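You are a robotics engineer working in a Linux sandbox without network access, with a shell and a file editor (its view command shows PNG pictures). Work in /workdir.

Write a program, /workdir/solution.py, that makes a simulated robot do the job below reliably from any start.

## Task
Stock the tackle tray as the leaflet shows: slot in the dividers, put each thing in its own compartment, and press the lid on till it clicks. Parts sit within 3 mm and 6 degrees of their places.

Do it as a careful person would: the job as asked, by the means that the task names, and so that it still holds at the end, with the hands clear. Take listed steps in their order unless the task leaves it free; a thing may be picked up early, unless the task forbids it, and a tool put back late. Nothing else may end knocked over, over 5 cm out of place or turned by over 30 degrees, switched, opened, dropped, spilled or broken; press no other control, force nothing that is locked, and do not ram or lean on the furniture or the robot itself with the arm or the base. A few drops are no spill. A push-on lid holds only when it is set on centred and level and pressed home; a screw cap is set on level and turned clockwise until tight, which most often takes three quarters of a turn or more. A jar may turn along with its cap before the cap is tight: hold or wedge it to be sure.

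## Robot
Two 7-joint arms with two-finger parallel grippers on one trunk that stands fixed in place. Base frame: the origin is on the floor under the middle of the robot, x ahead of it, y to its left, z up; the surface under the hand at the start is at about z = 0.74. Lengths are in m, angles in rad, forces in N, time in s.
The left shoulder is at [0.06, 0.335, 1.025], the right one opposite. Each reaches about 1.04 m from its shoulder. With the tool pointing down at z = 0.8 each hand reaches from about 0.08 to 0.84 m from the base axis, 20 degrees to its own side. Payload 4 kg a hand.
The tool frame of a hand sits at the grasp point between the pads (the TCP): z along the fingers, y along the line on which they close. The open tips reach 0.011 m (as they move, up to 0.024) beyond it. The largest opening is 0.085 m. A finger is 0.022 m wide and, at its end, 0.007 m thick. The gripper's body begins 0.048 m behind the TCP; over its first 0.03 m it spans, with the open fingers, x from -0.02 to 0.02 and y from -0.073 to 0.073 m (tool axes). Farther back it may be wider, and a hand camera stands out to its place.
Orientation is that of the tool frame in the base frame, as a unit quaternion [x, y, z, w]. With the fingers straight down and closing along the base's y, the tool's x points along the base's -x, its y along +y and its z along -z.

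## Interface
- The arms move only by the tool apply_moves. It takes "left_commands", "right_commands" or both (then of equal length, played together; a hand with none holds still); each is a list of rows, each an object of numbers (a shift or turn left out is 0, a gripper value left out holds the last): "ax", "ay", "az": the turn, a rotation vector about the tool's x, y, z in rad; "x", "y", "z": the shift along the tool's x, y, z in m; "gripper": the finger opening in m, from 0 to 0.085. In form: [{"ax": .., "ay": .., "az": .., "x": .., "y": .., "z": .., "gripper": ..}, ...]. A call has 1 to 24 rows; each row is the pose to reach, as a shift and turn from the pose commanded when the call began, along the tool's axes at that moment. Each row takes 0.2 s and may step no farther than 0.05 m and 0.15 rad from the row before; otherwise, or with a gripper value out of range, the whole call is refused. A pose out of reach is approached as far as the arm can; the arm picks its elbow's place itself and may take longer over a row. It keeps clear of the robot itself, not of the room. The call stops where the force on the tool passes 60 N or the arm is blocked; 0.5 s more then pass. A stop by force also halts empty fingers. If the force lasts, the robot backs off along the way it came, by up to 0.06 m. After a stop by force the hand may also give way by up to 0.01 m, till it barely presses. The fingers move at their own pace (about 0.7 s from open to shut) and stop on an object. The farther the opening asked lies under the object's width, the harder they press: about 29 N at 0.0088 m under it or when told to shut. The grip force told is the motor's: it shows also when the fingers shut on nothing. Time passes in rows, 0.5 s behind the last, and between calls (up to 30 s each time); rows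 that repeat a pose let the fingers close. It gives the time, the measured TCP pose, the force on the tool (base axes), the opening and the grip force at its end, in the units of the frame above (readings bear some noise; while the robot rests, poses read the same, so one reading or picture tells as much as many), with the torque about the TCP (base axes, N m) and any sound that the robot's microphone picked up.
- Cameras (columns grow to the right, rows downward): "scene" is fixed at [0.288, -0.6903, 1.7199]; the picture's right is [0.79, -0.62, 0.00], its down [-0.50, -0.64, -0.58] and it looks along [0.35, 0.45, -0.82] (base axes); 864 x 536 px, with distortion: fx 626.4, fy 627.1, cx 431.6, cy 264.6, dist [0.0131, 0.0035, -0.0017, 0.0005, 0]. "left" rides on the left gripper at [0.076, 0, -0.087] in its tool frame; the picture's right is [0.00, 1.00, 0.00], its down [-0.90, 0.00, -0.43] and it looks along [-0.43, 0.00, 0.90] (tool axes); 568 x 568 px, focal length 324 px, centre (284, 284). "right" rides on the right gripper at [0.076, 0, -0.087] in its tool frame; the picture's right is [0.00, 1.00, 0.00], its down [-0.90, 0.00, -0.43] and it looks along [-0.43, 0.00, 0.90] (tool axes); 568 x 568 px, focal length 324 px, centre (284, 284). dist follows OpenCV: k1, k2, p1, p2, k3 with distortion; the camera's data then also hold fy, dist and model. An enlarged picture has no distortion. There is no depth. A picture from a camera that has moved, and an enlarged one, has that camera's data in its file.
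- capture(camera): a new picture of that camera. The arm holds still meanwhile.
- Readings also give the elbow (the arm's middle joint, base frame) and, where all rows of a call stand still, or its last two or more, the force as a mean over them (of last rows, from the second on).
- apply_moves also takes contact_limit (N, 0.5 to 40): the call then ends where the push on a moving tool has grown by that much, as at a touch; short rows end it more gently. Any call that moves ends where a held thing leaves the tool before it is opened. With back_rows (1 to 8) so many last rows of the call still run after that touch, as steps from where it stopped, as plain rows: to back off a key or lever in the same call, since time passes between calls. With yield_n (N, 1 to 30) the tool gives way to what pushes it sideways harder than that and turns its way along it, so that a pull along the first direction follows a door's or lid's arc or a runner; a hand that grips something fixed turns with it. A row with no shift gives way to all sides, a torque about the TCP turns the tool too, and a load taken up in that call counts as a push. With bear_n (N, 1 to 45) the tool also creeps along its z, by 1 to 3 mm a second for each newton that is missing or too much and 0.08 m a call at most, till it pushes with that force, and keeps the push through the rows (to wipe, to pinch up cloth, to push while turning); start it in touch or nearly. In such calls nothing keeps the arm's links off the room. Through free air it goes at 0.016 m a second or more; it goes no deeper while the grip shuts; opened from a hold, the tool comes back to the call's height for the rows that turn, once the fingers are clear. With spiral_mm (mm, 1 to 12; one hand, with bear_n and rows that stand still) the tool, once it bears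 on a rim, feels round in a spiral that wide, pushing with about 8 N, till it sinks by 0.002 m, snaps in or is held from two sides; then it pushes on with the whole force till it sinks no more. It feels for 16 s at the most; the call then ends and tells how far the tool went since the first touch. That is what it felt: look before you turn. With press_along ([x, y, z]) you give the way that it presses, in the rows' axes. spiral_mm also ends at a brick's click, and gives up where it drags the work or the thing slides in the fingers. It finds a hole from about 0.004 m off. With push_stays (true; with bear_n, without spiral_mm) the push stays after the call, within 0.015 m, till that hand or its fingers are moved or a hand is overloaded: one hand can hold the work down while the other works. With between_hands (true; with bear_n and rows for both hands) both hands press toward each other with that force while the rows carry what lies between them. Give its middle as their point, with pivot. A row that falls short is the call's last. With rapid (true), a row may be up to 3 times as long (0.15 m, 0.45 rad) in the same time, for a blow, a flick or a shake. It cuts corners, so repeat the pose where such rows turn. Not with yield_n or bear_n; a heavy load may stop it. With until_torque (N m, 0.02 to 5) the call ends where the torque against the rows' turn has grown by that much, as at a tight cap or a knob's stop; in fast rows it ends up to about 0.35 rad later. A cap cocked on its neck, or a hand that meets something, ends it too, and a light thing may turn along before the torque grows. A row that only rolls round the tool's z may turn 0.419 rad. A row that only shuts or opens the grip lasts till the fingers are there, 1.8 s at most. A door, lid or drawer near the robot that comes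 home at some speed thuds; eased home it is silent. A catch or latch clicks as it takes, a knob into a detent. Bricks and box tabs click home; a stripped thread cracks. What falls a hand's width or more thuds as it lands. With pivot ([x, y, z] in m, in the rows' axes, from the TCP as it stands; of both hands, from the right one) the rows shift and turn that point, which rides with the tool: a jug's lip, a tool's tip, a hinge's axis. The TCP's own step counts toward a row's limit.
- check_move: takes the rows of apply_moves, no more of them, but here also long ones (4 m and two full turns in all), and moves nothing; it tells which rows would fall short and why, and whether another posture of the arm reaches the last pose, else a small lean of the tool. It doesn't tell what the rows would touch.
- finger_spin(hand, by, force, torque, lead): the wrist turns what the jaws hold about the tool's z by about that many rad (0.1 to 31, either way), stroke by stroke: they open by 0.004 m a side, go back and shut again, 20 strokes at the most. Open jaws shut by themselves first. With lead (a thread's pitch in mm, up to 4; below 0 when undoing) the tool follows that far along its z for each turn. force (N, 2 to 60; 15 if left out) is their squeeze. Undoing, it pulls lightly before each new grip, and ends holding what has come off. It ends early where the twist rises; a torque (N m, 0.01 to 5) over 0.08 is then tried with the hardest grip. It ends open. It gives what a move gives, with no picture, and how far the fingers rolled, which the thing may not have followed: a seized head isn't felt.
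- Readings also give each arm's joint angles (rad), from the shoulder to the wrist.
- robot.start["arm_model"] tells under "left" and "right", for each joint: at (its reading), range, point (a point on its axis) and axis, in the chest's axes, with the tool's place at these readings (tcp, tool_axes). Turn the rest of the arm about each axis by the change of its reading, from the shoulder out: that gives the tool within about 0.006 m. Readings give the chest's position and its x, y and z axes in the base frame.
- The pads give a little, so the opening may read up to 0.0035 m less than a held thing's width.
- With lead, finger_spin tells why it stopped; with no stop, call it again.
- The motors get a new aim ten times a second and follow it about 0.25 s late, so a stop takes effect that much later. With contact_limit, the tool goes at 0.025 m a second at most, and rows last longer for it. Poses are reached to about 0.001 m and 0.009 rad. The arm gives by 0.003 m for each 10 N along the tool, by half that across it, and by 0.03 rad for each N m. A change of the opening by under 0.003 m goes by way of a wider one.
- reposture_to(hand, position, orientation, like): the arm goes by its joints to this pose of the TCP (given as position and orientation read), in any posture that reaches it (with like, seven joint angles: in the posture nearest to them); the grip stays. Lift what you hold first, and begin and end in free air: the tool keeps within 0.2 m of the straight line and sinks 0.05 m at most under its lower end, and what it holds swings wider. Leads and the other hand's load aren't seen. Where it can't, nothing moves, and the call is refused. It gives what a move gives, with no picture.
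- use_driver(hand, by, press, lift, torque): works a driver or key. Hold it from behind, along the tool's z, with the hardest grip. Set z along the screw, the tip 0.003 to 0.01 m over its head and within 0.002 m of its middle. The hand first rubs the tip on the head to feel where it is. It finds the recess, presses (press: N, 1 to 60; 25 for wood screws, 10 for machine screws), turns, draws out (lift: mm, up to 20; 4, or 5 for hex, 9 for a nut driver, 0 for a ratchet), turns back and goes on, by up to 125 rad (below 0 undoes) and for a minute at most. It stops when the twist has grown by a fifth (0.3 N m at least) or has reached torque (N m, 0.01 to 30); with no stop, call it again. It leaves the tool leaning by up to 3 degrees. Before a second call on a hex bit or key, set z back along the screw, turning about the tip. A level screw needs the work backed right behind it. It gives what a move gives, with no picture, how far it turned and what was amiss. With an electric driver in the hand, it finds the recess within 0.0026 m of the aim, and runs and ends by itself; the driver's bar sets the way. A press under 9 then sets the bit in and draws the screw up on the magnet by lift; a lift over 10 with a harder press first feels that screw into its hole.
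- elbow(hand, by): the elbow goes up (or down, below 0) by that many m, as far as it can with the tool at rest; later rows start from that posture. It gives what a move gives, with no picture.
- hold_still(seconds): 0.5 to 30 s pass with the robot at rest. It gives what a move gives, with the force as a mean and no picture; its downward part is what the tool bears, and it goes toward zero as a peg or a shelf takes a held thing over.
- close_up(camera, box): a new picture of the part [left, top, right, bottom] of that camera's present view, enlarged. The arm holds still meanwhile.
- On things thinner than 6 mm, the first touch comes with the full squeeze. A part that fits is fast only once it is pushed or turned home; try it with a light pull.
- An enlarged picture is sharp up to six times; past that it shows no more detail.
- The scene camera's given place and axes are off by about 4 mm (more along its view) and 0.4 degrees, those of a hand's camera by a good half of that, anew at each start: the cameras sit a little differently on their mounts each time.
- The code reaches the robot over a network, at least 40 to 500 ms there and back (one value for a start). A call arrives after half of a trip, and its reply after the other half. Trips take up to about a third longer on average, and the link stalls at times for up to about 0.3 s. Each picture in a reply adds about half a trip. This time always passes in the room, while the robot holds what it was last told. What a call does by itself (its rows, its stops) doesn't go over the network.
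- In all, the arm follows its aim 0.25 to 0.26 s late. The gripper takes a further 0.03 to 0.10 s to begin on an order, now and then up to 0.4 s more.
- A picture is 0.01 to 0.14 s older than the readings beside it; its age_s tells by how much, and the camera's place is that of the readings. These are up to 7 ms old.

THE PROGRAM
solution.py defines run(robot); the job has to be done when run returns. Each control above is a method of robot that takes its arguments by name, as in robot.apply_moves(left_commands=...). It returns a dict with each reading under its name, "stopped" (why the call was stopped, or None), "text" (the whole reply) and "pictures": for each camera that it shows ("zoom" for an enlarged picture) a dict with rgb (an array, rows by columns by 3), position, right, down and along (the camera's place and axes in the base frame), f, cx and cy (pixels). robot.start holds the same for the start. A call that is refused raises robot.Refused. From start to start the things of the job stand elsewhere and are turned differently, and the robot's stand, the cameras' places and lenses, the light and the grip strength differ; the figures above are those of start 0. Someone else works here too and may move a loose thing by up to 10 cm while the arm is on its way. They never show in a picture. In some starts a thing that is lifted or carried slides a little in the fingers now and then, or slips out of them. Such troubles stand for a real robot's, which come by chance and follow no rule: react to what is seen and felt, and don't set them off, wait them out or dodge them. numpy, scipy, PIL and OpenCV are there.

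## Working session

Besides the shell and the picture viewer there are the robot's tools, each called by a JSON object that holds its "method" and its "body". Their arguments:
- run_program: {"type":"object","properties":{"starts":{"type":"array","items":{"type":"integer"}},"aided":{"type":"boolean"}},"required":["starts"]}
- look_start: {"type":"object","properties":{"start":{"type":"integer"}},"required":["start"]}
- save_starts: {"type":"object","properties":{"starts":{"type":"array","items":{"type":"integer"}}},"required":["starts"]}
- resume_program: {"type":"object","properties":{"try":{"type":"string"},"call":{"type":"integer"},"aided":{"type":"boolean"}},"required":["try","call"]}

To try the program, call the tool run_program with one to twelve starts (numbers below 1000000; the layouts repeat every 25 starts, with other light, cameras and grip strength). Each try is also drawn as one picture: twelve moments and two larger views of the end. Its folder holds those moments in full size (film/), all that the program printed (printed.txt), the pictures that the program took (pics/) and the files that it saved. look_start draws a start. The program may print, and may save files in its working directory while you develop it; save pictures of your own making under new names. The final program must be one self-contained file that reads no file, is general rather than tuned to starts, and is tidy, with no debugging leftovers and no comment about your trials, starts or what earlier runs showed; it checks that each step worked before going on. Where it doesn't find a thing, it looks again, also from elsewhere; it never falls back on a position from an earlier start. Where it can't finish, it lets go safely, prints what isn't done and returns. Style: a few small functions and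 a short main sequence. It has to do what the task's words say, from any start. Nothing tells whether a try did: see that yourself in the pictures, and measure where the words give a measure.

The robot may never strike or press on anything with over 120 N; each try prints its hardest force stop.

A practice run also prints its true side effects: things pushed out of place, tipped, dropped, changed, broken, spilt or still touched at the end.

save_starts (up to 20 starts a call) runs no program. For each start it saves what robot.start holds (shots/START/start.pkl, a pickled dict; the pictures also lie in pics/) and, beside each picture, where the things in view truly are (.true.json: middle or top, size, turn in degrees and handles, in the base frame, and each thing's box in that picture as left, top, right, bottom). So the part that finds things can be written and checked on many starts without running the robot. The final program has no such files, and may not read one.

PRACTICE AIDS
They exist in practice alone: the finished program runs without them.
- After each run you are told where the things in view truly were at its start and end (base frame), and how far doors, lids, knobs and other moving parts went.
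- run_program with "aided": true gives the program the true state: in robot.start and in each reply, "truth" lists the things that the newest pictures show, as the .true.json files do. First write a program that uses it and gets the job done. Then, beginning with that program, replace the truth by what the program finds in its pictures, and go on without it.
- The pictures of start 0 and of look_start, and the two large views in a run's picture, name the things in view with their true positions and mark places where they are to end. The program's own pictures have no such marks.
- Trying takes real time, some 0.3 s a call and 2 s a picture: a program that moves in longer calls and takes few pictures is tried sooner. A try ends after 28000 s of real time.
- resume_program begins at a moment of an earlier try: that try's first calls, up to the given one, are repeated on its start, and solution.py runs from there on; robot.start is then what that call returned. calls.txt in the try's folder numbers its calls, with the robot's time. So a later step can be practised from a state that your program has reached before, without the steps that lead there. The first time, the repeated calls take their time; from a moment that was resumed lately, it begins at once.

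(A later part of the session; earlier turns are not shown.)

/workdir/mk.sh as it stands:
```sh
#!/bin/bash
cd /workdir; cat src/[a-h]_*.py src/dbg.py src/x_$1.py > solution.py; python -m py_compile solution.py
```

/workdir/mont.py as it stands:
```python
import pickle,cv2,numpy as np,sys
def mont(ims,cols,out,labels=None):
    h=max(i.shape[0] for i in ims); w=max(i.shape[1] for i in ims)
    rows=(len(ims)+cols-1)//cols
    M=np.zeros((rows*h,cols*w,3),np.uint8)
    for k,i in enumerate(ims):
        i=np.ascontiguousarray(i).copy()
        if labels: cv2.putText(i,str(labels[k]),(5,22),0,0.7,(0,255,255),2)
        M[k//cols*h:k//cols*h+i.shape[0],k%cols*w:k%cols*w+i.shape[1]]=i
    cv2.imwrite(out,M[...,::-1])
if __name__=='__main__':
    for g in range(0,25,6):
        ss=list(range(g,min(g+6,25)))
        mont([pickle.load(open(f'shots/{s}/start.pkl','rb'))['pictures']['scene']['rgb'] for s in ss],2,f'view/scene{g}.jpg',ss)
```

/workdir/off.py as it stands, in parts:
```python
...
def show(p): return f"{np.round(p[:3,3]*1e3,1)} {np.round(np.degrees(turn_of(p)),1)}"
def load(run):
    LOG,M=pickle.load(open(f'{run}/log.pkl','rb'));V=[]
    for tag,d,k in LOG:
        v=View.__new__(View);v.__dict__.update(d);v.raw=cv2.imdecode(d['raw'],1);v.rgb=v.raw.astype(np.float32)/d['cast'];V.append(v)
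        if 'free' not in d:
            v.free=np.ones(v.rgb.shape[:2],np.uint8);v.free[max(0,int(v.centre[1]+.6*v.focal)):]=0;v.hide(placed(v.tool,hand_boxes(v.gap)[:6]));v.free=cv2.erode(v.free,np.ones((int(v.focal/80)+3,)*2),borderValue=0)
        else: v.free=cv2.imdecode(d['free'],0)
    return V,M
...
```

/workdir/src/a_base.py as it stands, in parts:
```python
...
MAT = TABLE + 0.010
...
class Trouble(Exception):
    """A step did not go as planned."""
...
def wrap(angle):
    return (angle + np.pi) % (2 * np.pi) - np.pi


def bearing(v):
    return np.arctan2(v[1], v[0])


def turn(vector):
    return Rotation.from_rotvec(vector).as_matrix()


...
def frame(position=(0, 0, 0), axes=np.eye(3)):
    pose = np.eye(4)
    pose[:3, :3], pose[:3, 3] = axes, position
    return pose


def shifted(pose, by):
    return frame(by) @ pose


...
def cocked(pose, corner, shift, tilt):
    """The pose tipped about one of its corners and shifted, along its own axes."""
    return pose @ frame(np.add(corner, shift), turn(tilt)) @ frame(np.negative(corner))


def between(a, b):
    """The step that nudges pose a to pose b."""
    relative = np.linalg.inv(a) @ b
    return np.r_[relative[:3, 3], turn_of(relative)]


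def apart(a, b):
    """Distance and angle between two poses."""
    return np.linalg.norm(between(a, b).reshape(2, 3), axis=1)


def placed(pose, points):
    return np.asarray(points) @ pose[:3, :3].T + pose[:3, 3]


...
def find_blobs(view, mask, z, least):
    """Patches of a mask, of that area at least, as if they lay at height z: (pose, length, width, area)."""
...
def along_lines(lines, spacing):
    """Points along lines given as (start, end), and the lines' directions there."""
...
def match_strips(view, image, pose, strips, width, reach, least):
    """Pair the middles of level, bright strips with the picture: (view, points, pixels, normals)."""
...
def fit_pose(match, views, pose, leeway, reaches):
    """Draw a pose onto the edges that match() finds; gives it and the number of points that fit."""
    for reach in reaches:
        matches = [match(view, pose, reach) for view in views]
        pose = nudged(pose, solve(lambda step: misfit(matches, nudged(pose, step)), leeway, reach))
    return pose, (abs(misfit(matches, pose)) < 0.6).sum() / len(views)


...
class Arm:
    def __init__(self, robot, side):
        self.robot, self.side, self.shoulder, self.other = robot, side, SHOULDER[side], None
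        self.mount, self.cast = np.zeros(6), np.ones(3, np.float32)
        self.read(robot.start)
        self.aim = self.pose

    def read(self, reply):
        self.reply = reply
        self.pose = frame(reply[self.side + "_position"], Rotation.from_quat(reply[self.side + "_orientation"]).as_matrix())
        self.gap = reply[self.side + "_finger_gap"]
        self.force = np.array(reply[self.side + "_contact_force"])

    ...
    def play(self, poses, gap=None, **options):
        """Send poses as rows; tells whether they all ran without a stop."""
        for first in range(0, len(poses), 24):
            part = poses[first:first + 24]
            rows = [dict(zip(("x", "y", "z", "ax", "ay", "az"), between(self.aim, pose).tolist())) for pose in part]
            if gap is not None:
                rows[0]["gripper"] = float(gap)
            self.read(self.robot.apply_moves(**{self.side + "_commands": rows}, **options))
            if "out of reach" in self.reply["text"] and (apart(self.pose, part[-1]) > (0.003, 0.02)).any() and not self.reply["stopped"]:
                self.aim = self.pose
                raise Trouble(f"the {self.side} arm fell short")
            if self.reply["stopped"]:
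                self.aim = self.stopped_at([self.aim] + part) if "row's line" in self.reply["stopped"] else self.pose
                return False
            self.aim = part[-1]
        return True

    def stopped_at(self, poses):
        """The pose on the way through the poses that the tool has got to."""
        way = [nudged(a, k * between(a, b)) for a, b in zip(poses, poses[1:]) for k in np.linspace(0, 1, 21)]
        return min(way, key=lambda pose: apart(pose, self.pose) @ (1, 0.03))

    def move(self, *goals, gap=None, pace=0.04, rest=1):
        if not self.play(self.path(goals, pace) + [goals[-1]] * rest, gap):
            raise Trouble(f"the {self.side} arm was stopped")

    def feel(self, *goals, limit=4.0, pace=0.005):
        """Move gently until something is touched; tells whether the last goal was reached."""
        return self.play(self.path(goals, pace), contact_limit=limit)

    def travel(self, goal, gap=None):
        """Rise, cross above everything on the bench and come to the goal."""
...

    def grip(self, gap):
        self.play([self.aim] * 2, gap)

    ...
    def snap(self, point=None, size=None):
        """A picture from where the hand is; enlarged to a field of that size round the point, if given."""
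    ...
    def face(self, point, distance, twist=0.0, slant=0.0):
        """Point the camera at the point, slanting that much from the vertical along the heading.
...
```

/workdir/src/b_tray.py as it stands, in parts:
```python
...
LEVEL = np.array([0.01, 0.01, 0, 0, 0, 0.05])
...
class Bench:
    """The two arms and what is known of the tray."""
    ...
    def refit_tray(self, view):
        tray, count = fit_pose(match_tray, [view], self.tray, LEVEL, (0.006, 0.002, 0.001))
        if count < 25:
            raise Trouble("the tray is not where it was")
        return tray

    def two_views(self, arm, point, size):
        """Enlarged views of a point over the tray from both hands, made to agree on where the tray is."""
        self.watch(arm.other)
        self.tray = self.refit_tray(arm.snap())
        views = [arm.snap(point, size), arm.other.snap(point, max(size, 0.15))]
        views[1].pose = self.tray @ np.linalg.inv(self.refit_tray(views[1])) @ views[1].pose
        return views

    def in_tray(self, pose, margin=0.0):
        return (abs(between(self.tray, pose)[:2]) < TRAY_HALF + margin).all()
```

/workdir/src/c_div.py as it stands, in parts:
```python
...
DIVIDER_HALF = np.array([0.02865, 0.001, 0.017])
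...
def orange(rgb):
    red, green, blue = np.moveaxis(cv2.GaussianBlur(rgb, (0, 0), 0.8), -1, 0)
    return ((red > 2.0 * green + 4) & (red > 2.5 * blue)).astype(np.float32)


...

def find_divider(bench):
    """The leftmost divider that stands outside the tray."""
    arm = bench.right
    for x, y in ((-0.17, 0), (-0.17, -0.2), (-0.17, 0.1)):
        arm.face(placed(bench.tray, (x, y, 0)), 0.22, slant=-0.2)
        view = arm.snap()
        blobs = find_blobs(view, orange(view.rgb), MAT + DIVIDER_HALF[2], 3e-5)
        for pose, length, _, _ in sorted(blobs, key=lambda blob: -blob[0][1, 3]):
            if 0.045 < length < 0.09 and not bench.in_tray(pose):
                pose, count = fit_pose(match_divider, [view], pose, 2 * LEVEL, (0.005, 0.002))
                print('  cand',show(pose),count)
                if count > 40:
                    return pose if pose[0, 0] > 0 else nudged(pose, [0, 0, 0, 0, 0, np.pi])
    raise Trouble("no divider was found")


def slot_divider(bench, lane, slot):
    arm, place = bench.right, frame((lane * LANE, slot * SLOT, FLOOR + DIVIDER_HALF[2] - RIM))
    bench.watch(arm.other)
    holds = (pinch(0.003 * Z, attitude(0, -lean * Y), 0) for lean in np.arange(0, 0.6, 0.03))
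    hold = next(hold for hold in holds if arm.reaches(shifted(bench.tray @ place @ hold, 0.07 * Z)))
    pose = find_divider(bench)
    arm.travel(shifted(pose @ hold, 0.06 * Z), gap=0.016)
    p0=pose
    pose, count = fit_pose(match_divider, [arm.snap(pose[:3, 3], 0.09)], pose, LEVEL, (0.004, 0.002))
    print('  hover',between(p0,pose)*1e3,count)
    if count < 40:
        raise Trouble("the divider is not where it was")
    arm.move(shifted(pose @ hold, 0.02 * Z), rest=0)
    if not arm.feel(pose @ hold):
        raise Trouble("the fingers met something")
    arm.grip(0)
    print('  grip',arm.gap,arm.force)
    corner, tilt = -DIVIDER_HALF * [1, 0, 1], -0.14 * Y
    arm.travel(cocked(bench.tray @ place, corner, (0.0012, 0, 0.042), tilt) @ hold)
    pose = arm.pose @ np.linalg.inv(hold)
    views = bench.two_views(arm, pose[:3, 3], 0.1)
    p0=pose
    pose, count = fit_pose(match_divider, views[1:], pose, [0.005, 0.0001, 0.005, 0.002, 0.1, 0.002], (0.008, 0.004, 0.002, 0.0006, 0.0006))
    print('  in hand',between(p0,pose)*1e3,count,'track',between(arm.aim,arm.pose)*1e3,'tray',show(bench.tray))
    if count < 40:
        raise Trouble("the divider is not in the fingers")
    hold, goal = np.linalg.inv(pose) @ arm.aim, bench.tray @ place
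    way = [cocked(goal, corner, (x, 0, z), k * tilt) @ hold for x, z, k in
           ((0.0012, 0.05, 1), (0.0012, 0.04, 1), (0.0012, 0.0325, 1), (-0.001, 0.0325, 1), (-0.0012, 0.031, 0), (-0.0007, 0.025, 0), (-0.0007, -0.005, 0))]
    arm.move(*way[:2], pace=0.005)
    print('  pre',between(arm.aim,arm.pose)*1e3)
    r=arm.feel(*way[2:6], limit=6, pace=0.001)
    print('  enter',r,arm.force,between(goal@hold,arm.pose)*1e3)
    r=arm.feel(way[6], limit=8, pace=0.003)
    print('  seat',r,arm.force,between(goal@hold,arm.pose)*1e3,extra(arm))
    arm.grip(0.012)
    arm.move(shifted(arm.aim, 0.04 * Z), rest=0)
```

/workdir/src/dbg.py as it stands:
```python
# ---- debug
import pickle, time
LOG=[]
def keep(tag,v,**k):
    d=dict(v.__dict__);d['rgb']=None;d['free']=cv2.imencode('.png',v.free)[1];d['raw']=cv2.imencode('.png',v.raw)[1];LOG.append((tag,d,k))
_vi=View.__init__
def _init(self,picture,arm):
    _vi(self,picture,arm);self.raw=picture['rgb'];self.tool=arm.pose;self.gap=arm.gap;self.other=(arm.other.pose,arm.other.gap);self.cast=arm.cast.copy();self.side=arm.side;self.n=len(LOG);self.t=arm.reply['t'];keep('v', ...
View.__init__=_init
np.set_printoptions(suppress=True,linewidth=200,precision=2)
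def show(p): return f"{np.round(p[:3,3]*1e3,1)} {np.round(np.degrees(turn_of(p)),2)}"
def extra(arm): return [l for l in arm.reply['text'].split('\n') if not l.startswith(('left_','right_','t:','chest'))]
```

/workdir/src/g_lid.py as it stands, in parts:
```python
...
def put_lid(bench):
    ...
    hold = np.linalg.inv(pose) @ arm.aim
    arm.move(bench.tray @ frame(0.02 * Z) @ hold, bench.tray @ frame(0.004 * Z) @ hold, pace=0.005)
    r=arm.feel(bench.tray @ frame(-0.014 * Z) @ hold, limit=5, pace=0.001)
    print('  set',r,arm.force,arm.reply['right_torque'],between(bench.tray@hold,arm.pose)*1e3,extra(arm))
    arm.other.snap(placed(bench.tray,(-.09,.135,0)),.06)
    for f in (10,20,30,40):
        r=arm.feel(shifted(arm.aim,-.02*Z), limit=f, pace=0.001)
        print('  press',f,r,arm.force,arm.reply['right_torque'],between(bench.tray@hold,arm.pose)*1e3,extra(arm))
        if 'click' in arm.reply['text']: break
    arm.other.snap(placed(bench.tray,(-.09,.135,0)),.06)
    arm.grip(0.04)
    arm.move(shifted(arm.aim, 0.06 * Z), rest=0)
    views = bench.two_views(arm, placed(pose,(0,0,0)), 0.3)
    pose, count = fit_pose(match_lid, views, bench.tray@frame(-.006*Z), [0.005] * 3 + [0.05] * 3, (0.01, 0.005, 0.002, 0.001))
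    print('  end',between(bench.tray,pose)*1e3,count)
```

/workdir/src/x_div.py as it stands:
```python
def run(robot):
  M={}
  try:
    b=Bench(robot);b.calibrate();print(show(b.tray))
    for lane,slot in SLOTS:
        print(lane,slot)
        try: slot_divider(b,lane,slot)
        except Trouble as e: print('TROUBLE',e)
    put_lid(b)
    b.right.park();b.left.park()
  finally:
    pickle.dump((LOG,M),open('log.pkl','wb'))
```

View /workdir/view/a.jpg

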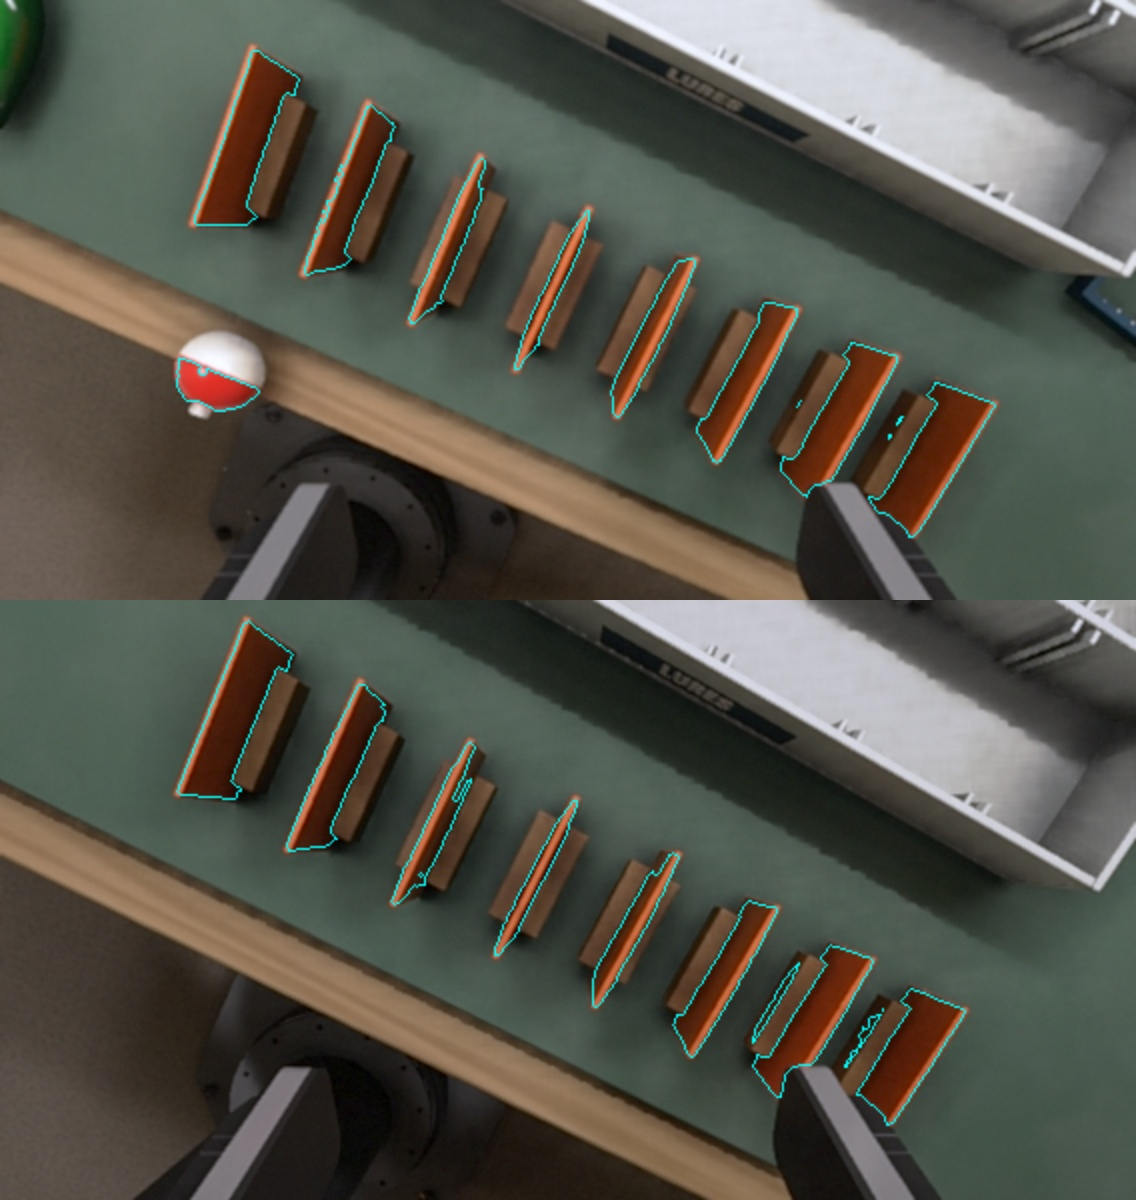

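```bash
cd /workdir && python - <<'E'
s=open('src/c_div.py').read()
a=s.index('def find_divider');b=s.index('def slot_divider')
s=s[:a]+'''def match_divider_top(view, pose, reach):
    return match_strips(view, view.rgb[..., 0].copy(), pose, DIVIDER_TOP, 0.002, reach, 2)


def spot_dividers(bench, view, z):
    """Rough poses of the dividers that stand outside the tray."""
    return [frame(pose[:3, 3] * [1, 1, 0] + (MAT + DIVIDER_HALF[2]) * Z, turn(wrap(2 * bearing(pose[:, 0])) / 2 * Z))
            for pose, length, _, _ in find_blobs(view, orange(view.rgb), z, 3e-5) if 0.045 < length < 0.09 and not bench.in_tray(pose)]


def find_divider(bench):
    arm = bench.right
    for x, y in ((-0.17, 0), (-0.17, -0.2), (-0.17, 0.1)):
        arm.face(placed(bench.tray, (x, y, 0)), 0.22, slant=-0.2)
        view = arm.snap()
        for pose in sorted(spot_dividers(bench, view, MAT + 0.022), key=lambda pose: -pose[1, 3]):
            pose, count = fit_pose(match_divider_top, [view], pose, 2 * LEVEL, (0.005, 0.002))
            print('  cand',show(pose),count)
            if count > 12:
                return pose
    raise Trouble("no divider was found")


'''+s[b:]
s=s.replace('''fit_pose(match_divider, [arm.snap(pose[:3, 3], 0.09)], pose, LEVEL, (0.004, 0.002))
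    print('  hover',between(p0,pose)*1e3,count)
    if count < 40:''','''fit_pose(match_divider_top, [arm.snap(pose[:3, 3], 0.09)], pose, LEVEL, (0.004, 0.002))
    print('  hover',between(p0,pose)*1e3,count)
    if count < 12:''')
s=s.replace('''SLOTS =''','''DIVIDER_TOP = along_lines([[(-0.026, 0, 0.017), (0.026, 0, 0.017)]], 0.002)
SLOTS =''')
s=s.replace("(red > 2.0 * green + 4) & (red > 2.5 * blue)","(red > 2.0 * green + 4) & (red > 2.5 * blue) & (green > blue + 0.05 * red)")
open('src/c_div.py','w').write(s)
E
./mk.sh div; cat > t4.py <<'E'
from off import *
for r in glob.glob('runs/009*'):
    V,M=load(r);v=V[M['rack']];b=Bench.__new__(Bench);b.tray=M['tray']
    R=[fit_pose(match_divider_top,[v],p,2*LEVEL,(.005,.002)) for p in spot_dividers(b,v,.772)]
    print([(round(p[0,3]*1e3),round(p[1,3]*1e3),int(n)) for p,n in R])
E
python t4.py
```

```text
[(519, -3, 26), (519, -39, 26), (518, -75, 26), (518, -112, 26), (518, -148, 26), (518, -184, 26), (520, -220, 18), (524, -256, 22)]
[(570, -103, 26), (569, -139, 26), (569, -175, 26), (569, -212, 26), (569, -248, 26), (569, -284, 26), (568, -320, 26), (569, -356, 26)]
[(518, -54, 26), (518, -90, 26), (519, -126, 26), (519, -162, 26), (519, -199, 26), (519, -235, 26), (521, -271, 23), (519, -307, 26)]
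[(518, -153, 26), (518, -189, 26), (518, -225, 26), (519, -262, 26), (518, -298, 26), (519, -334, 26), (519, -370, 26), (519, -407, 26)]
[(468, -4, 26), (468, -40, 26), (468, -76, 26), (469, -112, 26), (468, -148, 26), (469, -184, 26), (471, -221, 16)]
[(469, -102, 26), (469, -138, 26), (469, -175, 26), (469, -211, 26), (469, -247, 26), (469, -283, 26), (471, -319, 25), (470, -355, 26)]
```

{"method": "run_program", "body": {"starts": [16,26,27]}}

```text
start 16: the program crashed; ended at 197 s after 138 calls; force stops 0; side effects: none; picture: runs/012_start16/film.png
truly, at the start (base frame, m): divider middle [0.52, -0.154, 0.767], turned 0.0 degrees; divider middle [0.52, -0.19, 0.767], turned 0.0 degrees; divider middle [0.52, -0.226, 0.767], turned 0.0 degrees; divider middle [0.52, -0.262, 0.767], turned 0.0 degrees; divider middle [0.52, -0.298, 0.767], turned 0.0 degrees; divider middle [0.52, -0.334, 0.767], turned 0.0 degrees; divider middle [0.52, -0.37, 0.767], turned 0.0 degrees; divider middle [0.52, -0.406, 0.767], turned 0.0 degrees; blue minnow lure middle [0.67, 0.09, 0.758], turned 94.0 degrees; pink minnow lure middle [0.732, -0.092, 0.758], turned -30.0 degrees; red crankbait middle [0.496, -0.061, 0.759], turned -160.0 degrees; yellow crankbait middle [0.561, 0.167, 0.749], turned -158.0 degrees; green crankbait middle [0.829, 0.0, 0.749], turned -117.0 degrees; round bobber middle [0.737, 0.137, 0.756], turned -163.0 degrees; round bobber middle [0.48, 0.142, 0.754], turned 22.0 degrees; bell sinker middle [0.604, 0.115, 0.762], turned -179.0 degrees
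truly, at the end (base frame, m): divider middle [0.63, -0.207, 0.755], turned -100.0 degrees; divider middle [0.628, -0.257, 0.755], turned 0.0 degrees; divider middle [0.52, -0.225, 0.767], turned 0.0 degrees; divider middle [0.52, -0.262, 0.767], turned 0.0 degrees; divider middle [0.52, -0.298, 0.767], turned 0.0 degrees; divider middle [0.52, -0.334, 0.767], turned 0.0 degrees; divider middle [0.52, -0.37, 0.767], turned 0.0 degrees; divider middle [0.52, -0.406, 0.767], turned 0.0 degrees; blue minnow lure middle [0.67, 0.09, 0.758], turned 94.0 degrees; pink minnow lure middle [0.732, -0.092, 0.758], turned -30.0 degrees; red crankbait middle [0.496, -0.061, 0.759], turned -160.0 degrees; yellow crankbait middle [0.561, 0.167, 0.749], turned -158.0 degrees; green crankbait middle [0.829, 0.0, 0.749], turned -117.0 degrees; round bobber middle [0.737, 0.137, 0.756], turned -163.0 degrees; round bobber middle [0.48, 0.142, 0.754], turned 22.0 degrees; bell sinker middle [0.604, 0.115, 0.762], turned -179.0 degrees
 ] [0.   0.   0.09] 26.0
  hover [ 0.   -0.28  0.    0.    0.   -0.76] 26.0
  grip 0.0 [-0.3  0.2  0.2]
  in hand [-0.67 -0.01 -0.13 -0.04 15.59  0.26] 11.0 track [   3.37   -1.01    2.14    0.46 -152.     -5.83] tray [ 688.1 -279.2  790. ] [0.   0.   0.46]
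TROUBLE the divider is not in the fingers
1 0
  cand [ 520.3 -223.8  767. ] [0.   0.   0.12] 26.0
  hover [ 0.   -0.34  0.    0.    0.    0.07] 26.0
  grip 0.0 [-0.4 -0.6  0.3]
  in hand [ 0.1   0.   -0.86 -0.36 -3.65 -0.62] 31.0 track [  -0.41   -1.91   19.98    2.19 -153.99   -1.74] tray [ 687.9 -279.2  790. ] [0.   0.   0.46]
TROUBLE the divider is not in the fingers
-1 -1
  cand [ 518.2 -223.5  767. ] [0.   0.   0.16] 26.0
  hover [ 0.02 -0.46  0.    0.    0.   -0.18] 26.0
  grip 0.0002 [-0.7 -0.5  0.4]
  in hand [-0.4  -0.01  0.47 -0.46  9.5  -0.05] 19.0 track [   1.74    0.86    2.51    4.6  -151.98   -7.66] tray [ 688.1 -279.   790. ] [0.   0.   0.47]
TROUBLE the divider is not in the fingers
0 -1
  cand [ 518.5 -223.6  767. ] [0.   0.   0.26] 26.0
  hover [ 0.02 -0.61  0.    0.    0.   -2.65] 26.0
  grip 0.0 [ 0.5 -0.5 -0.3]
  in hand [ 0.42 -0.02 -0.32 -0.18 17.26 -0.09] 35.0 track [   0.47    0.52   11.32    2.03 -149.99    0.31] tray [ 688.1 -279.1  790. ] [0.   0.   0.47]
TROUBLE the divider is not in the fingers
-1 -2
  cand [ 518.8 -223.7  767. ] [0.   0.   0.21] 26.0
  hover [ 0.01 -0.11  0.    0.    0.   -0.74] 26.0
  grip 0.0 [ 1.   0.4 -0.4]
  in hand [ 0.41  0.   -0.12 -0.   -5.85  0.  ] 7.0 track [   4.53    0.27    0.18    2.31 -151.99   -3.64] tray [ 688.2 -278.7  790. ] [0.   0.   0.46]
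TROUBLE the divider is not in the fingers
  spot lid [ 565.2 -613.3  750. ] [ 0.   0.  16.5] 0.65956557
  lid [ 564.8 -612.   748.8] [ 0.33 -0.01 16.16] 186.5
  grip 0.0141 [0.5 0.3 2.1]
Traceback (most recent call last):
  File "solution.py", line 703, in run
    put_lid(b)
    ~~~~~~~^^^
  File "solution.py", line 660, in put_lid
    arm.travel(bench.tray @ frame(0.012 * Z) @ hold)
    ~~~~~~~~~~^^^^^^^^^^^^^^^^^^^^^^^^^^^^^^^^^^^^^^
  File "solution.py", line 383, in travel
    self.move(*over, goal, gap=gap)
    ~~~~~~~~~^^^^^^^^^^^^^^^^^^^^^^
  File "solution.py", line 370, in move
    raise Trouble(f"the {self.side} arm was stopped")
<run_path>.Trouble: the right arm was stopped

start 26: the program ran to its end; ended at 318 s after 196 calls; force stops 0; side effects: none; picture: runs/012_start26/film.png
truly, at the start (base frame, m): divider middle [0.57, -0.054, 0.767], turned 0.0 degrees; divider middle [0.57, -0.09, 0.767], turned 0.0 degrees; divider middle [0.57, -0.126, 0.767], turned 0.0 degrees; divider middle [0.57, -0.162, 0.767], turned 0.0 degrees; divider middle [0.57, -0.198, 0.767], turned 0.0 degrees; divider middle [0.57, -0.234, 0.767], turned 0.0 degrees; divider middle [0.57, -0.27, 0.767], turned 0.0 degrees; divider middle [0.57, -0.306, 0.767], turned 0.0 degrees; blue minnow lure middle [0.852, 0.137, 0.758], turned 94.0 degrees; pink minnow lure middle [0.812, 0.041, 0.758], turned 157.0 degrees; red crankbait middle [0.671, 0.149, 0.759], turned 65.0 degrees; yellow crankbait middle [0.685, 0.035, 0.759], turned 0.0 degrees; green crankbait middle [0.919, 0.092, 0.749], turned 84.0 degrees; round bobber middle [0.564, 0.199, 0.766], turned -153.0 degrees; round bobber middle [0.551, 0.249, 0.756], turned 178.0 degrees;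 bell sinker middle [0.535, 0.004, 0.762], turned 165.0 degrees
truly, at the end (base frame, m): divider middle [0.68, -0.088, 0.771], turned -1.0 degrees; divider middle [0.68, -0.133, 0.771], turned -1.0 degrees; divider middle [0.74, -0.134, 0.771], turned -1.0 degrees; divider middle [0.679, -0.178, 0.771], turned -1.0 degrees; divider middle [0.8, -0.179, 0.771], turned 0.0 degrees; divider middle [0.679, -0.223, 0.771], turned -1.0 degrees; divider middle [0.739, -0.224, 0.771], turned 0.0 degrees; divider middle [0.678, -0.268, 0.771], turned -1.0 degrees; blue minnow lure middle [0.852, 0.137, 0.758], turned 94.0 degrees; pink minnow lure middle [0.812, 0.041, 0.758], turned 157.0 degrees; red crankbait middle [0.671, 0.149, 0.759], turned 65.0 degrees; yellow crankbait middle [0.685, 0.035, 0.759], turned 0.0 degrees; green crankbait middle [0.919, 0.092, 0.749], turned 84.0 degrees; round bobber middle [0.564, 0.199, 0.766], turned -153.0 degrees; round bobber middle [0.551, 0.249, 0.756], turned 178.0 degrees; bell sinker middle [0.535, 0.004, 0.762], turned 165.0 degrees
ce on the tool changed by as much as was asked; the commanded pose now lies on the row's line, as far along as the tool got"]
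-1 -2
  cand [ 572.2 -306.4  767. ] [0.   0.   0.24] 24.0
  hover [ 0.12  0.55  0.    0.    0.   -1.51] 26.0
  grip 0.002 [-0.5 -0.2  0.7]
  in hand [-1.61 -0.08 -0.06  3.43 -0.32  3.92] 81.0 track [-0.25  0.9  -0.49 -1.87  0.05 -3.  ] tray [ 734.8 -178.9  790. ] [ 0.    0.   -0.28]
  pre [-0.55  0.31  0.1  -0.75 -1.57  2.13]
  enter True [-0.4  0.   0.6] [ -0.83   1.03 -24.56  -2.43   2.38   2.27]
  seat False [ 0.1 -0.4  0.2] [-1.53  0.5  -0.76 -2.45 -1.62  0.26] ["right joints allow a turn about the tool's z of: [3.491, -3.665]", "stopped in row 11 (right hand): the force on the tool changed by as much as was asked; the commanded pose now lies on the row's line, as far along as the tool got"]
  spot lid [ 686.6 -499.5  750. ] [  0.   0. -15.] 0.6276692
  lid [ 686.1 -499.8  749.4] [  0.21  -0.02 -14.9 ] 192.5
  grip 0.0137 [0.1 0.6 1.6]
  in hand [-0.29  1.51  0.67  0.47 -5.4  -0.26] 116.0 track [ 0.93  1.02  0.76 -2.83  0.01 -1.99] tray [-0.11 -0.29  0.    0.    0.   -2.59] [-1.1 -0.5 -1.4]
  set False [-0.3 -0.3  1.6] [-0.01, 0.09, 0.03] [ 0.37  0.39  6.65  2.57 -0.48  2.19] ["right joints allow a turn about the tool's z of: [1.396, -5.061]", "stopped in row 15 (right hand): the force on the tool changed by as much as was asked; the commanded pose now lies on the row's line, as far along as the tool got"]
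  press 10 False [-0.3 -0.2  0.2] [-0.06, -0.04, 0.03] [ 0.16  0.19  6.65  2.57 -0.48  2.19] ["right joints allow a turn about the tool's z of: [1.396, -5.061]", "stopped in row 8 (right hand): the force on the tool changed by as much as was asked; the commanded pose now lies on the row's line, as far along as the tool got"]
  press 20 False [-0.9  0.7 -1.2] [-0.26, -0.07, -0.02] [ 0.36 -0.01  7.85  2.57 -0.48  2.19] ["right joints allow a turn about the tool's z of: [1.396, -5.061]", 'heard: snap', "stopped in row 19 (right hand): the force on the tool changed by as much as was asked; the commanded pose now lies on the row's line, as far along as the tool got"]
  press 30 True [-8.2 -2.8 24.1] [-0.12, 0.35, 0.05] [ 0.56 -0.01  7.95  8.23 -0.5   2.19] ["right joints allow a turn about the tool's z of: [1.396, -5.061]"]
  press 40 True [-8.3 -3.1 42.1] [-0.05, 0.39, -0.01] [-0.38 -3.91 11.64 22.34 -6.22  2.19] ["right joints allow a turn about the tool's z of: [1.396, -5.061]"]
  end [-0.22  2.25 -6.69 -1.95 -2.78  0.87] 116.5

start 27: the program ran to its end; ended at 311 s after 196 calls; force stops 0; side effects: none; picture: runs/012_start27/film.png
truly, at the start (base frame, m): divider middle [0.57, -0.104, 0.767], turned 0.0 degrees; divider middle [0.57, -0.14, 0.767], turned 0.0 degrees; divider middle [0.57, -0.176, 0.767], turned 0.0 degrees; divider middle [0.57, -0.212, 0.767], turned 0.0 degrees; divider middle [0.57, -0.248, 0.767], turned 0.0 degrees; divider middle [0.57, -0.284, 0.767], turned 0.0 degrees; divider middle [0.57, -0.32, 0.767], turned 0.0 degrees; divider middle [0.57, -0.356, 0.767], turned 0.0 degrees; blue minnow lure middle [0.874, 0.081, 0.755], turned -163.0 degrees; pink minnow lure middle [0.813, -0.025, 0.758], turned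 8.0 degrees; red crankbait middle [0.619, 0.213, 0.749], turned 61.0 degrees; yellow crankbait middle [0.532, -0.048, 0.759], turned 168.0 degrees; green crankbait middle [0.608, -0.055, 0.759], turned 78.0 degrees; round bobber middle [0.619, 0.051, 0.766], turned 85.0 degrees; round bobber middle [0.81, 0.035, 0.766], turned -64.0 degrees; bell sinker middle [0.913, 0.027, 0.752], turned 52.0 degrees
truly, at the end (base frame, m): divider middle [0.678, -0.142, 0.771], turned 0.0 degrees; divider middle [0.678, -0.187, 0.771], turned 0.0 degrees; divider middle [0.738, -0.186, 0.771], turned 0.0 degrees; divider middle [0.678, -0.232, 0.771], turned 0.0 degrees; divider middle [0.799, -0.231, 0.771], turned 0.0 degrees; divider middle [0.678, -0.276, 0.771], turned 0.0 degrees; divider middle [0.739, -0.276, 0.771], turned 0.0 degrees; divider middle [0.678, -0.321, 0.771], turned 0.0 degrees; blue minnow lure middle [0.875, 0.081, 0.754], turned -163.0 degrees; pink minnow lure middle [0.813, -0.025, 0.758], turned 8.0 degrees; red crankbait middle [0.619, 0.213, 0.749], turned 61.0 degrees; yellow crankbait middle [0.532, -0.048, 0.759], turned 168.0 degrees; green crankbait middle [0.608, -0.055, 0.759], turned 78.0 degrees; round bobber middle [0.619, 0.051, 0.766], turned 85.0 degrees; round bobber middle [0.81, 0.035, 0.766], turned -64.0 degrees; bell sinker middle [0.913, 0.027, 0.752], turned 52.0 degrees
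the force on the tool changed by as much as was asked; the commanded pose now lies on the row's line, as far along as the tool got"]
-1 -2
  cand [ 569.3 -356.5  767. ] [0.   0.   0.21] 26.0
  hover [0.03 0.59 0.   0.   0.   0.31] 26.0
  grip 0.0021 [-0.8 -0.5  0. ]
  in hand [ 2.66 -0.05 -0.08  1.97  1.83  3.1 ] 78.0 track [-1.34  0.19 -0.95  1.64  2.05  1.59] tray [ 731.9 -231.1  790. ] [ 0.    0.   -0.06]
  pre [-0.05 -0.26 -1.43 -0.66 -3.71  3.22]
  enter True [0.  0.1 0.8] [ -1.46   0.32 -24.89   1.62  -1.78   5.51]
  seat False [-1.  -0.4  1.1] [-0.45  0.14 -1.39  1.62  0.22  5.51] ["right joints allow a turn about the tool's z of: [3.491, -3.665]", "stopped in row 11 (right hand): the force on the tool changed by as much as was asked; the commanded pose now lies on the row's line, as far along as the tool got"]
  spot lid [ 697.9 -613.   750. ] [ 0.   0.  16.5] 0.64934325
  lid [ 698.  -612.9  749. ] [ 0.35  0.05 17.12] 189.5
  grip 0.014 [ 0.8 -0.4  0.4]
  in hand [ 0.45  0.77  1.51 -3.56  2.27  0.15] 116.0 track [-1.23  1.04 -0.64  1.42  1.41  1.86] tray [ 0.24 -0.29  0.    0.    0.    1.36] [ 0.   0.5 -2.6]
  set False [0.7 0.4 0.8] [0.1, -0.02, -0.04] [-0.12 -0.31  5.31  3.38  0.73 -3.57] ["right joints allow a turn about the tool's z of: [1.571, -5.061]", "stopped in row 14 (right hand): the force on the tool changed by as much as was asked; the commanded pose now lies on the row's line, as far along as the tool got"]
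  press 10 False [-2.  -0.9  1.8] [-0.04, 0.02, 0.02] [-0.12 -0.11  5.31  3.38  0.73 -3.57] ["right joints allow a turn about the tool's z of: [1.571, -5.061]", "stopped in row 11 (right hand): the force on the tool changed by as much as was asked; the commanded pose now lies on the row's line, as far along as the tool got"]
  press 20 False [-0.7 -0.7  1.9] [-0.06, -0.07, -0.01] [-0.82 -0.31  5.21  4.79 -0.68 -3.57] ["right joints allow a turn about the tool's z of: [1.571, -5.061]", "stopped in row 18 (right hand): the force on the tool changed by as much as was asked; the commanded pose now lies on the row's line, as far along as the tool got"]
  press 30 True [-6.2 -0.6 23.9] [-0.08, 0.33, -0.05] [-1.21 -1.91  6.31 10.46 -0.67 -0.76] ["right joints allow a turn about the tool's z of: [1.571, -5.061]", 'heard: snap']
  press 40 True [-10.4  -2.1  44.3] [-0.08, 0.54, -0.02] [-1.79 -4.71  9.62 23.19 -2.07 -0.79] ["right joints allow a turn about the tool's z of: [1.571, -5.061]"]
  end [-0.22  1.73 -7.08  1.33 -0.02 -0.04] 134.0
```

```bash
cd /workdir && head -30 runs/012_start16/printed.txt | cut -c1-250; sed -n 20,60p runs/012_start16/calls.txt | cut -c1-220; grep -h -E "enter|seat" runs/012_start2[67]/printed.txt | cut -c1-80
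```

```text
[ 689.8 -279.8  790. ] [0.   0.   0.08]
-1 2
  cand [ 517.8 -153.4  767. ] [0.   0.   0.06] 26.0
  hover [ 0.01 -0.36  0.    0.    0.    1.69] 26.0
  grip 0.002 [ 0.8 -0.1 -0.1]
  in hand [ 1.9  -0.19  0.64 -0.9   0.04  4.68] 74.0 track [-3.66  1.2  -0.47  4.08  0.05 -2.35] tray [ 689.8 -279.7  790. ] [0.   0.   0.08]
  pre [-0.35  0.2  -0.06 -1.3  -5.9  -2.01]
  enter False [-0.3 -0.5  4.1] [ -3.36   0.04 -36.03  -0.76  24.03  -1.65]
  seat False [-0.2  0.2  1.7] [ -2.96  -0.36 -35.93   5.22  16.01   0.33] ["right joints allow a turn about the tool's z of: [3.491, -3.84]", "stopped in row 3 (right hand): the force on the tool changed by as much as was asked; the commanded pose no
-1 1
  cand [ 518.5 -189.3  767. ] [0.   0.   0.09] 26.0
  hover [ 0.   -0.29  0.    0.    0.    0.7 ] 26.0
  grip 0.0018 [ 0.1 -0.6 -0.1]
  in hand [  5.24  -0.14  -8.23  -0.56 -54.51   4.79] 74.0 track [ -0.01  -4.25  -4.3   -5.72 -53.97  -5.07] tray [ 689.  -279.3  790. ] [0.   0.   0.37]
  pre [  1.29   0.    -2.97  -3.17 -59.41  -1.09]
  enter False [-0.4 -0.1  0.5] [ -4.35  -0.46 -40.57   4.01  12.53  -3.55]
  seat False [ 1.1 -1.   0.7] [ -3.24  -0.16 -40.18   1.98  -5.46  -3.49] ["right joints allow a turn about the tool's z of: [3.491, -3.84]", "stopped in row 4 (right hand): the force on the tool changed by as much as was asked; the commanded pose no
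0 1
  cand [ 518.7 -225.4  767. ] [0.   0.   0.06] 26.0
  hover [ 0.01 -0.48  0.    0.    0.    1.2 ] 26.0
  grip 0.0002 [-0.4 -0.6 -0.6]
  in hand [-0.96  0.   -0.72  0.16  0.2  -0.22] 22.0 track [  -0.58    1.54    7.44    6.27 -151.98   -3.05] tray [ 688.1 -279.3  790. ] [0.   0.   0.47]
TROUBLE the divider is not in the fingers
-1 0
  cand [ 517.8 -225.5  767. ] [0.   0.   0.09] 26.0
  hover [ 0.   -0.28  0.    0.    0.   -0.76] 26.0
  grip 0.0 [-0.3  0.2  0.2]
  in hand [-0.67 -0.01 -0.13 -0.04 15.59  0.26] 11.0 track [   3.37   -1.01    2.14    0.46 -152.     -5.83] tray [ 688.1 -279.2  790. ] [0.   0.   0.46]
TROUBLE the divider is not in the fingers
1 0
20 43.8 s close_up
21 47.4 s apply_moves
22 47.6 s close_up
23 53.4 s apply_moves
24 55.1 s apply_moves
25 58.4 s apply_moves
26 58.6 s capture
27 60.7 s apply_moves
28 60.9 s close_up
29 62.9 s apply_moves
30 64.6 s apply_moves
31 65.9 s apply_moves
32 68.0 s apply_moves
33 68.2 s capture
34 68.5 s close_up
35 68.9 s close_up
36 71.0 s apply_moves
37 75.7 s apply_moves
38 77.0 s apply_moves
39 78.6 s apply_moves
40 79.9 s apply_moves
41 81.8 s apply_moves
42 82.0 s capture
43 83.8 s apply_moves
44 84.0 s close_up
45 85.2 s apply_moves
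46 86.9 s apply_moves
47 88.5 s apply_moves
48 90.5 s apply_moves
49 90.8 s capture
50 91.1 s close_up
51 91.5 s close_up
52 93.8 s apply_moves
53 98.0 s apply_moves
54 99.5 s apply_moves
55 100.8 s apply_moves
56 102.0 s apply_moves
57 103.5 s apply_moves
58 103.7 s capture
59 105.5 s apply_moves
60 105.7 s close_up
  enter True [0.5 0.1 0.4] [ -1.05   0.49 -25.08  -2.5   -2.42  -0.21]
  seat True [-2.8 -0.9  6.5] [-1.11  0.3   0.22 -2.5  -2.42 -0.21] ["right joint
  enter True [ 0.  -1.1  0.2] [ -1.15   0.69 -25.51   0.05   1.68  -3.64]
  seat True [-1.3  0.7  6.2] [-1.2   0.59  0.19  2.05  1.68 -3.64] ["right joint
  enter True [0.  0.2 0.1] [ -0.03   1.06 -24.9   -2.07  -1.45  -1.05]
  seat True [-2.1 -0.6  6.8] [-1.33  0.52 -0.44 -0.02  0.55 -2.99] ["right joint
  enter True [-0.1  0.9  0.5] [ -1.65   0.83 -24.87  -2.7   -0.54   2.49]
  seat False [-0.1  0.6  0.7] [-1.12  0.85  0.13 -2.7  -0.54  2.49] ["right join
  enter True [-0.2  0.8  0.4] [  2.86   0.86 -24.14   3.1    2.1   -4.75]
  seat True [-2.5 -1.3  7.4] [-1.2   0.69 -0.99  2.91  2.1  -2.76] ["right joint
  enter True [ 0.4  0.8 -0.1] [ -0.93   0.7  -25.45   0.78   0.55   0.33]
  seat False [ 0.2 -0.4  0.6] [-1.32  0.63 -0.26  0.77 -1.45  0.33] ["right join
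  enter True [-0.2 -0.4 -0.2] [ -1.33   0.8  -24.55  -0.69  -3.87  -1.6 ]
  seat False [-0.2 -0.3 -0.2] [-1.52  0.72 -0.35 -0.69 -3.87 -1.6 ] ["right join
  enter True [-0.4  0.   0.6] [ -0.83   1.03 -24.56  -2.43   2.38   2.27]
  seat False [ 0.1 -0.4  0.2] [-1.53  0.5  -0.76 -2.45 -1.62  0.26] ["right join
  enter True [-0.1  0.  -0.3] [ -0.64   0.07 -24.91   0.07   1.81  -0.11]
  seat False [ 0.4 -0.2  1. ] [-0.05  0.01 -0.91  0.07  1.81  1.89] ["right join
  enter True [ 0.1 -0.1 -0.3] [ -0.92  -0.13 -25.1    0.85   5.45   2.49]
  seat False [1.1 0.1 0.8] [-0.53  0.35 -2.4   0.86  1.45  0.49] ["right joints 
  enter True [0.1 0.7 0.1] [ -1.11   0.11 -24.45  -1.     2.78   0.22]
  seat True [-1.4  0.1  5.8] [-0.74  0.24  0.85 -1.    0.78  0.23] ["right joint
  enter True [-0.5 -0.3 -0.4] [ -1.07   0.24 -24.56   1.62  -1.96  -2.73]
  seat False [-0.6  0.4  0.2] [-0.37  0.4  -0.86  1.62  0.04 -2.73] ["right join
  enter True [-0.5 -0.1  0. ] [  2.67   0.14 -24.48  -2.09   0.22   0.99]
  seat True [-0.8  0.   6.4] [-1.49  0.22  0.38 -2.09  2.22  0.99] ["right joint
  enter True [ 0.5  0.3 -1. ] [ -0.96   0.15 -24.71   0.11  -0.37   2.3 ]
  seat False [-1.7  0.2 -0.4] [-1.16 -0.2  -0.71  0.11 -0.37  2.3 ] ["right join
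  enter True [ 0.9 -0.4 -0.3] [ -1.67  -0.06 -23.5    0.92   4.97   3.51]
  seat False [ 0.1 -0.2  1.1] [-0.74  0.28  0.71  2.94 -1.03  3.5 ] ["right join
  enter True [0.  0.1 0.8] [ -1.46   0.32 -24.89   1.62  -1.78   5.51]
  seat False [-1.  -0.4  1.1] [-0.45  0.14 -1.39  1.62  0.22  5.51] ["right join
```

View /workdir/runs/012_start16/film.png

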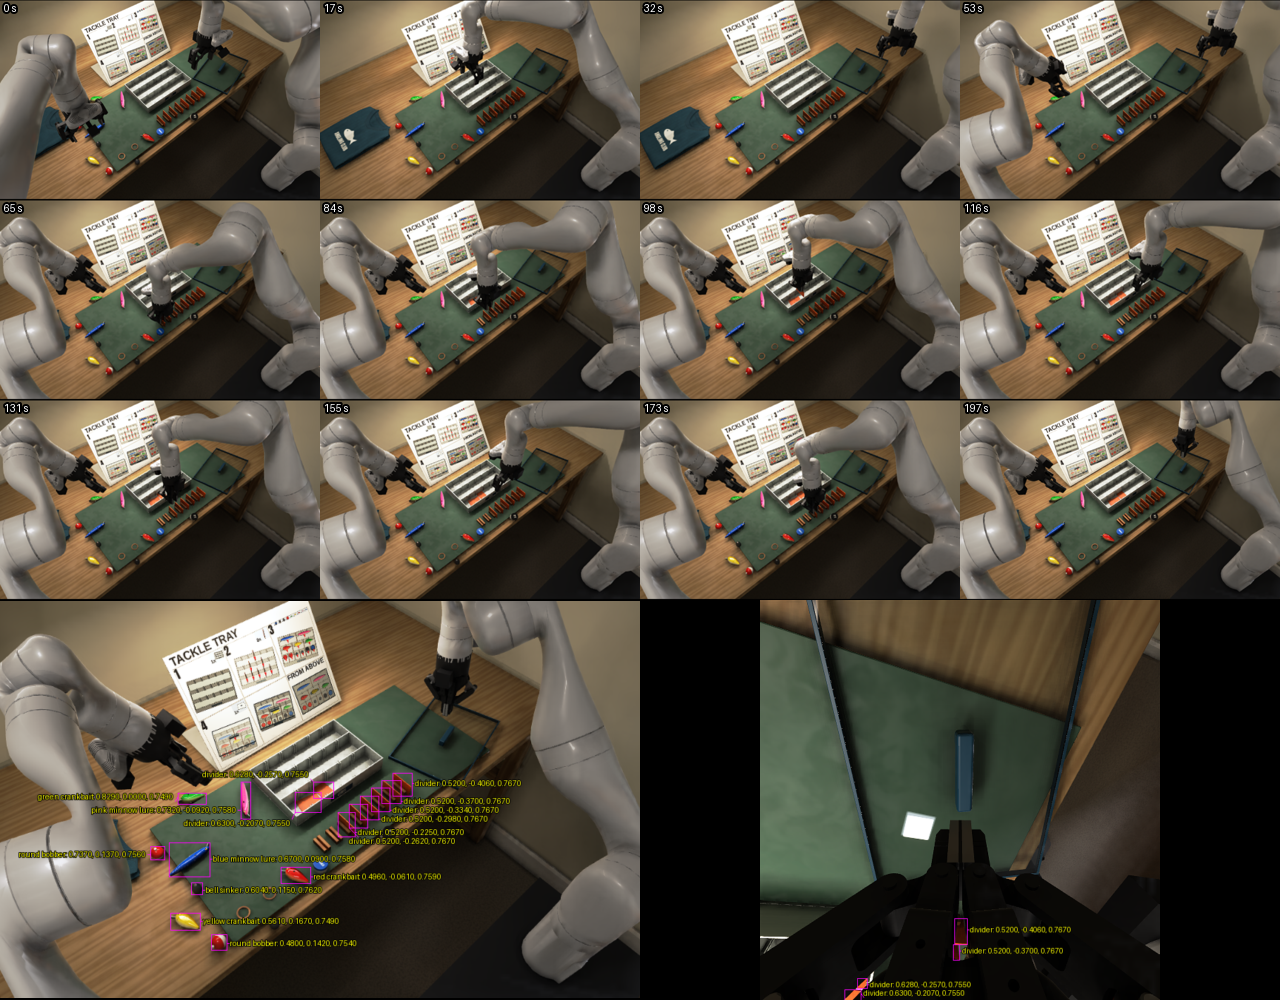

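```bash
cd /workdir && python - <<'E'
s=open('src/a_base.py').read()
s=s.replace('''                self.aim = self.stopped_at([self.aim] + part) if "row's line" in self.reply["stopped"] else self.pose
''','''                self.aim = self.pose
''')
a=s.index('    def stopped_at');b=s.index('    def move(')
s=s[:a]+s[b:]
s=s.replace('''raise Trouble(f"the {self.side} arm was stopped")''','''raise Trouble(self.reply["stopped"])''')
s=s.replace('''    def grip(self''','''    def settle(self):
        """Let the hand come to rest, and reckon further moves from where it then is."""
        for _ in range(5):
            before = self.pose
            self.read(self.robot.hold_still(seconds=0.5))
            print('    settle',between(self.aim,self.pose)*1e3,self.reply[self.side+'_joint angles'])
            if apart(before, self.pose)[0] < 0.0007:
                break
        self.aim = self.pose

    def grip(self''')
open('src/a_base.py','w').write(s)
s=open('src/b_tray.py').read()
s=s.replace('''        self.tray = self.refit_tray(arm.snap())
''','''        arm.settle()
        self.tray = self.refit_tray(arm.snap())
''')
open('src/b_tray.py','w').write(s)
s=open('src/c_div.py').read()
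a=s.index('    corner, tilt =')
s=s[:a]+'''    corner, tilt = -DIVIDER_HALF * [1, 0, 1], -0.14 * Y
    def way(*steps):
        return [cocked(bench.tray @ place, corner, (x, 0, z), k * tilt) @ hold for x, z, k in steps]
    arm.travel(*way((0.0012, 0.052, 1)))
    for attempt in range(4):
        arm.move(*way((0.0012, 0.052, 1), (0.0012, 0.042, 1)), pace=0.005)
        print('  track',between(arm.aim,arm.pose)*1e3)
        views = bench.two_views(arm, arm.pose[:3, 3]-.025*Z, 0.1)
        p0 = pose = arm.pose @ np.linalg.inv(hold)
        pose, count = fit_pose(match_divider, views[1:], pose, [0.005, 0.0001, 0.005, 0.002, 0.1, 0.002], (0.008, 0.004, 0.002, 0.0006, 0.0006))
        print('  in hand',between(p0,pose)*1e3,count,'tray',show(bench.tray))
        if count < 40:
            raise Trouble("the divider is not in the fingers")
        hold, goal = np.linalg.inv(pose) @ arm.aim, bench.tray @ place
        arm.move(*way((0.0012, 0.052, 1), (0.0012, 0.04, 1)), pace=0.005)
        print('  pre',between(arm.aim,arm.pose)*1e3)
        r=arm.feel(*way((0.0012, 0.0325, 1)), limit=3, pace=0.001) and arm.feel(*way((-0.001, 0.0325, 1), (-0.0012, 0.031, 0), (-0.0007, 0.025, 0)), limit=6, pace=0.001)
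        print('  enter',r,arm.force,between(goal,arm.pose@np.linalg.inv(hold))*1e3)
        if r:
            r=arm.feel(*way((-0.0007, -0.005, 0)), limit=8, pace=0.003)
            print('  seat',r,arm.force,between(goal,arm.pose@np.linalg.inv(hold))*1e3,extra(arm))
            break
    arm.grip(0.012)
    arm.move(shifted(arm.aim, 0.04 * Z), rest=0)


'''
open('src/c_div.py','w').write(s)
s=open('src/dbg.py').read()
s=s[:s.index('def extra')]+'''def extra(arm): return [l[:150] for l in arm.reply['text'].split('\\n') if not l.startswith(('left_','right_','t:','chest')) and 'joints allow' not in l and 'as was asked' not in l]
'''
open('src/dbg.py','w').write(s)
s=open('src/g_lid.py').read()
s=s.replace("'click' in","'snap' in")
open('src/g_lid.py','w').write(s)
s=open('src/x_div.py').read()
s=s.replace("    put_lid(b)\n","    for k in range(3):\n        try: put_lid(b);break\n        except Trouble as e: print('TROUBLE',e,extra(b.right))\n")
open('src/x_div.py','w').write(s)
E
cat >> src/dbg.py <<'E'
import builtins
_out=open('out.txt','w')
def print(*a): builtins.print(*a,file=_out,flush=True)
E
./mk.sh div; cat start0/pics/000_right.json
```

```text
{"position": [0.441, -0.1673, 1.0979], "right": [-0.0003, 1.0, 0.0011], "down": [0.9023, -0.0002, 0.4311], "along": [0.4311, 0.0012, -0.9023], "f": 323.8, "cx": 284.0, "cy": 284.0, "age_s": 0.018}
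```

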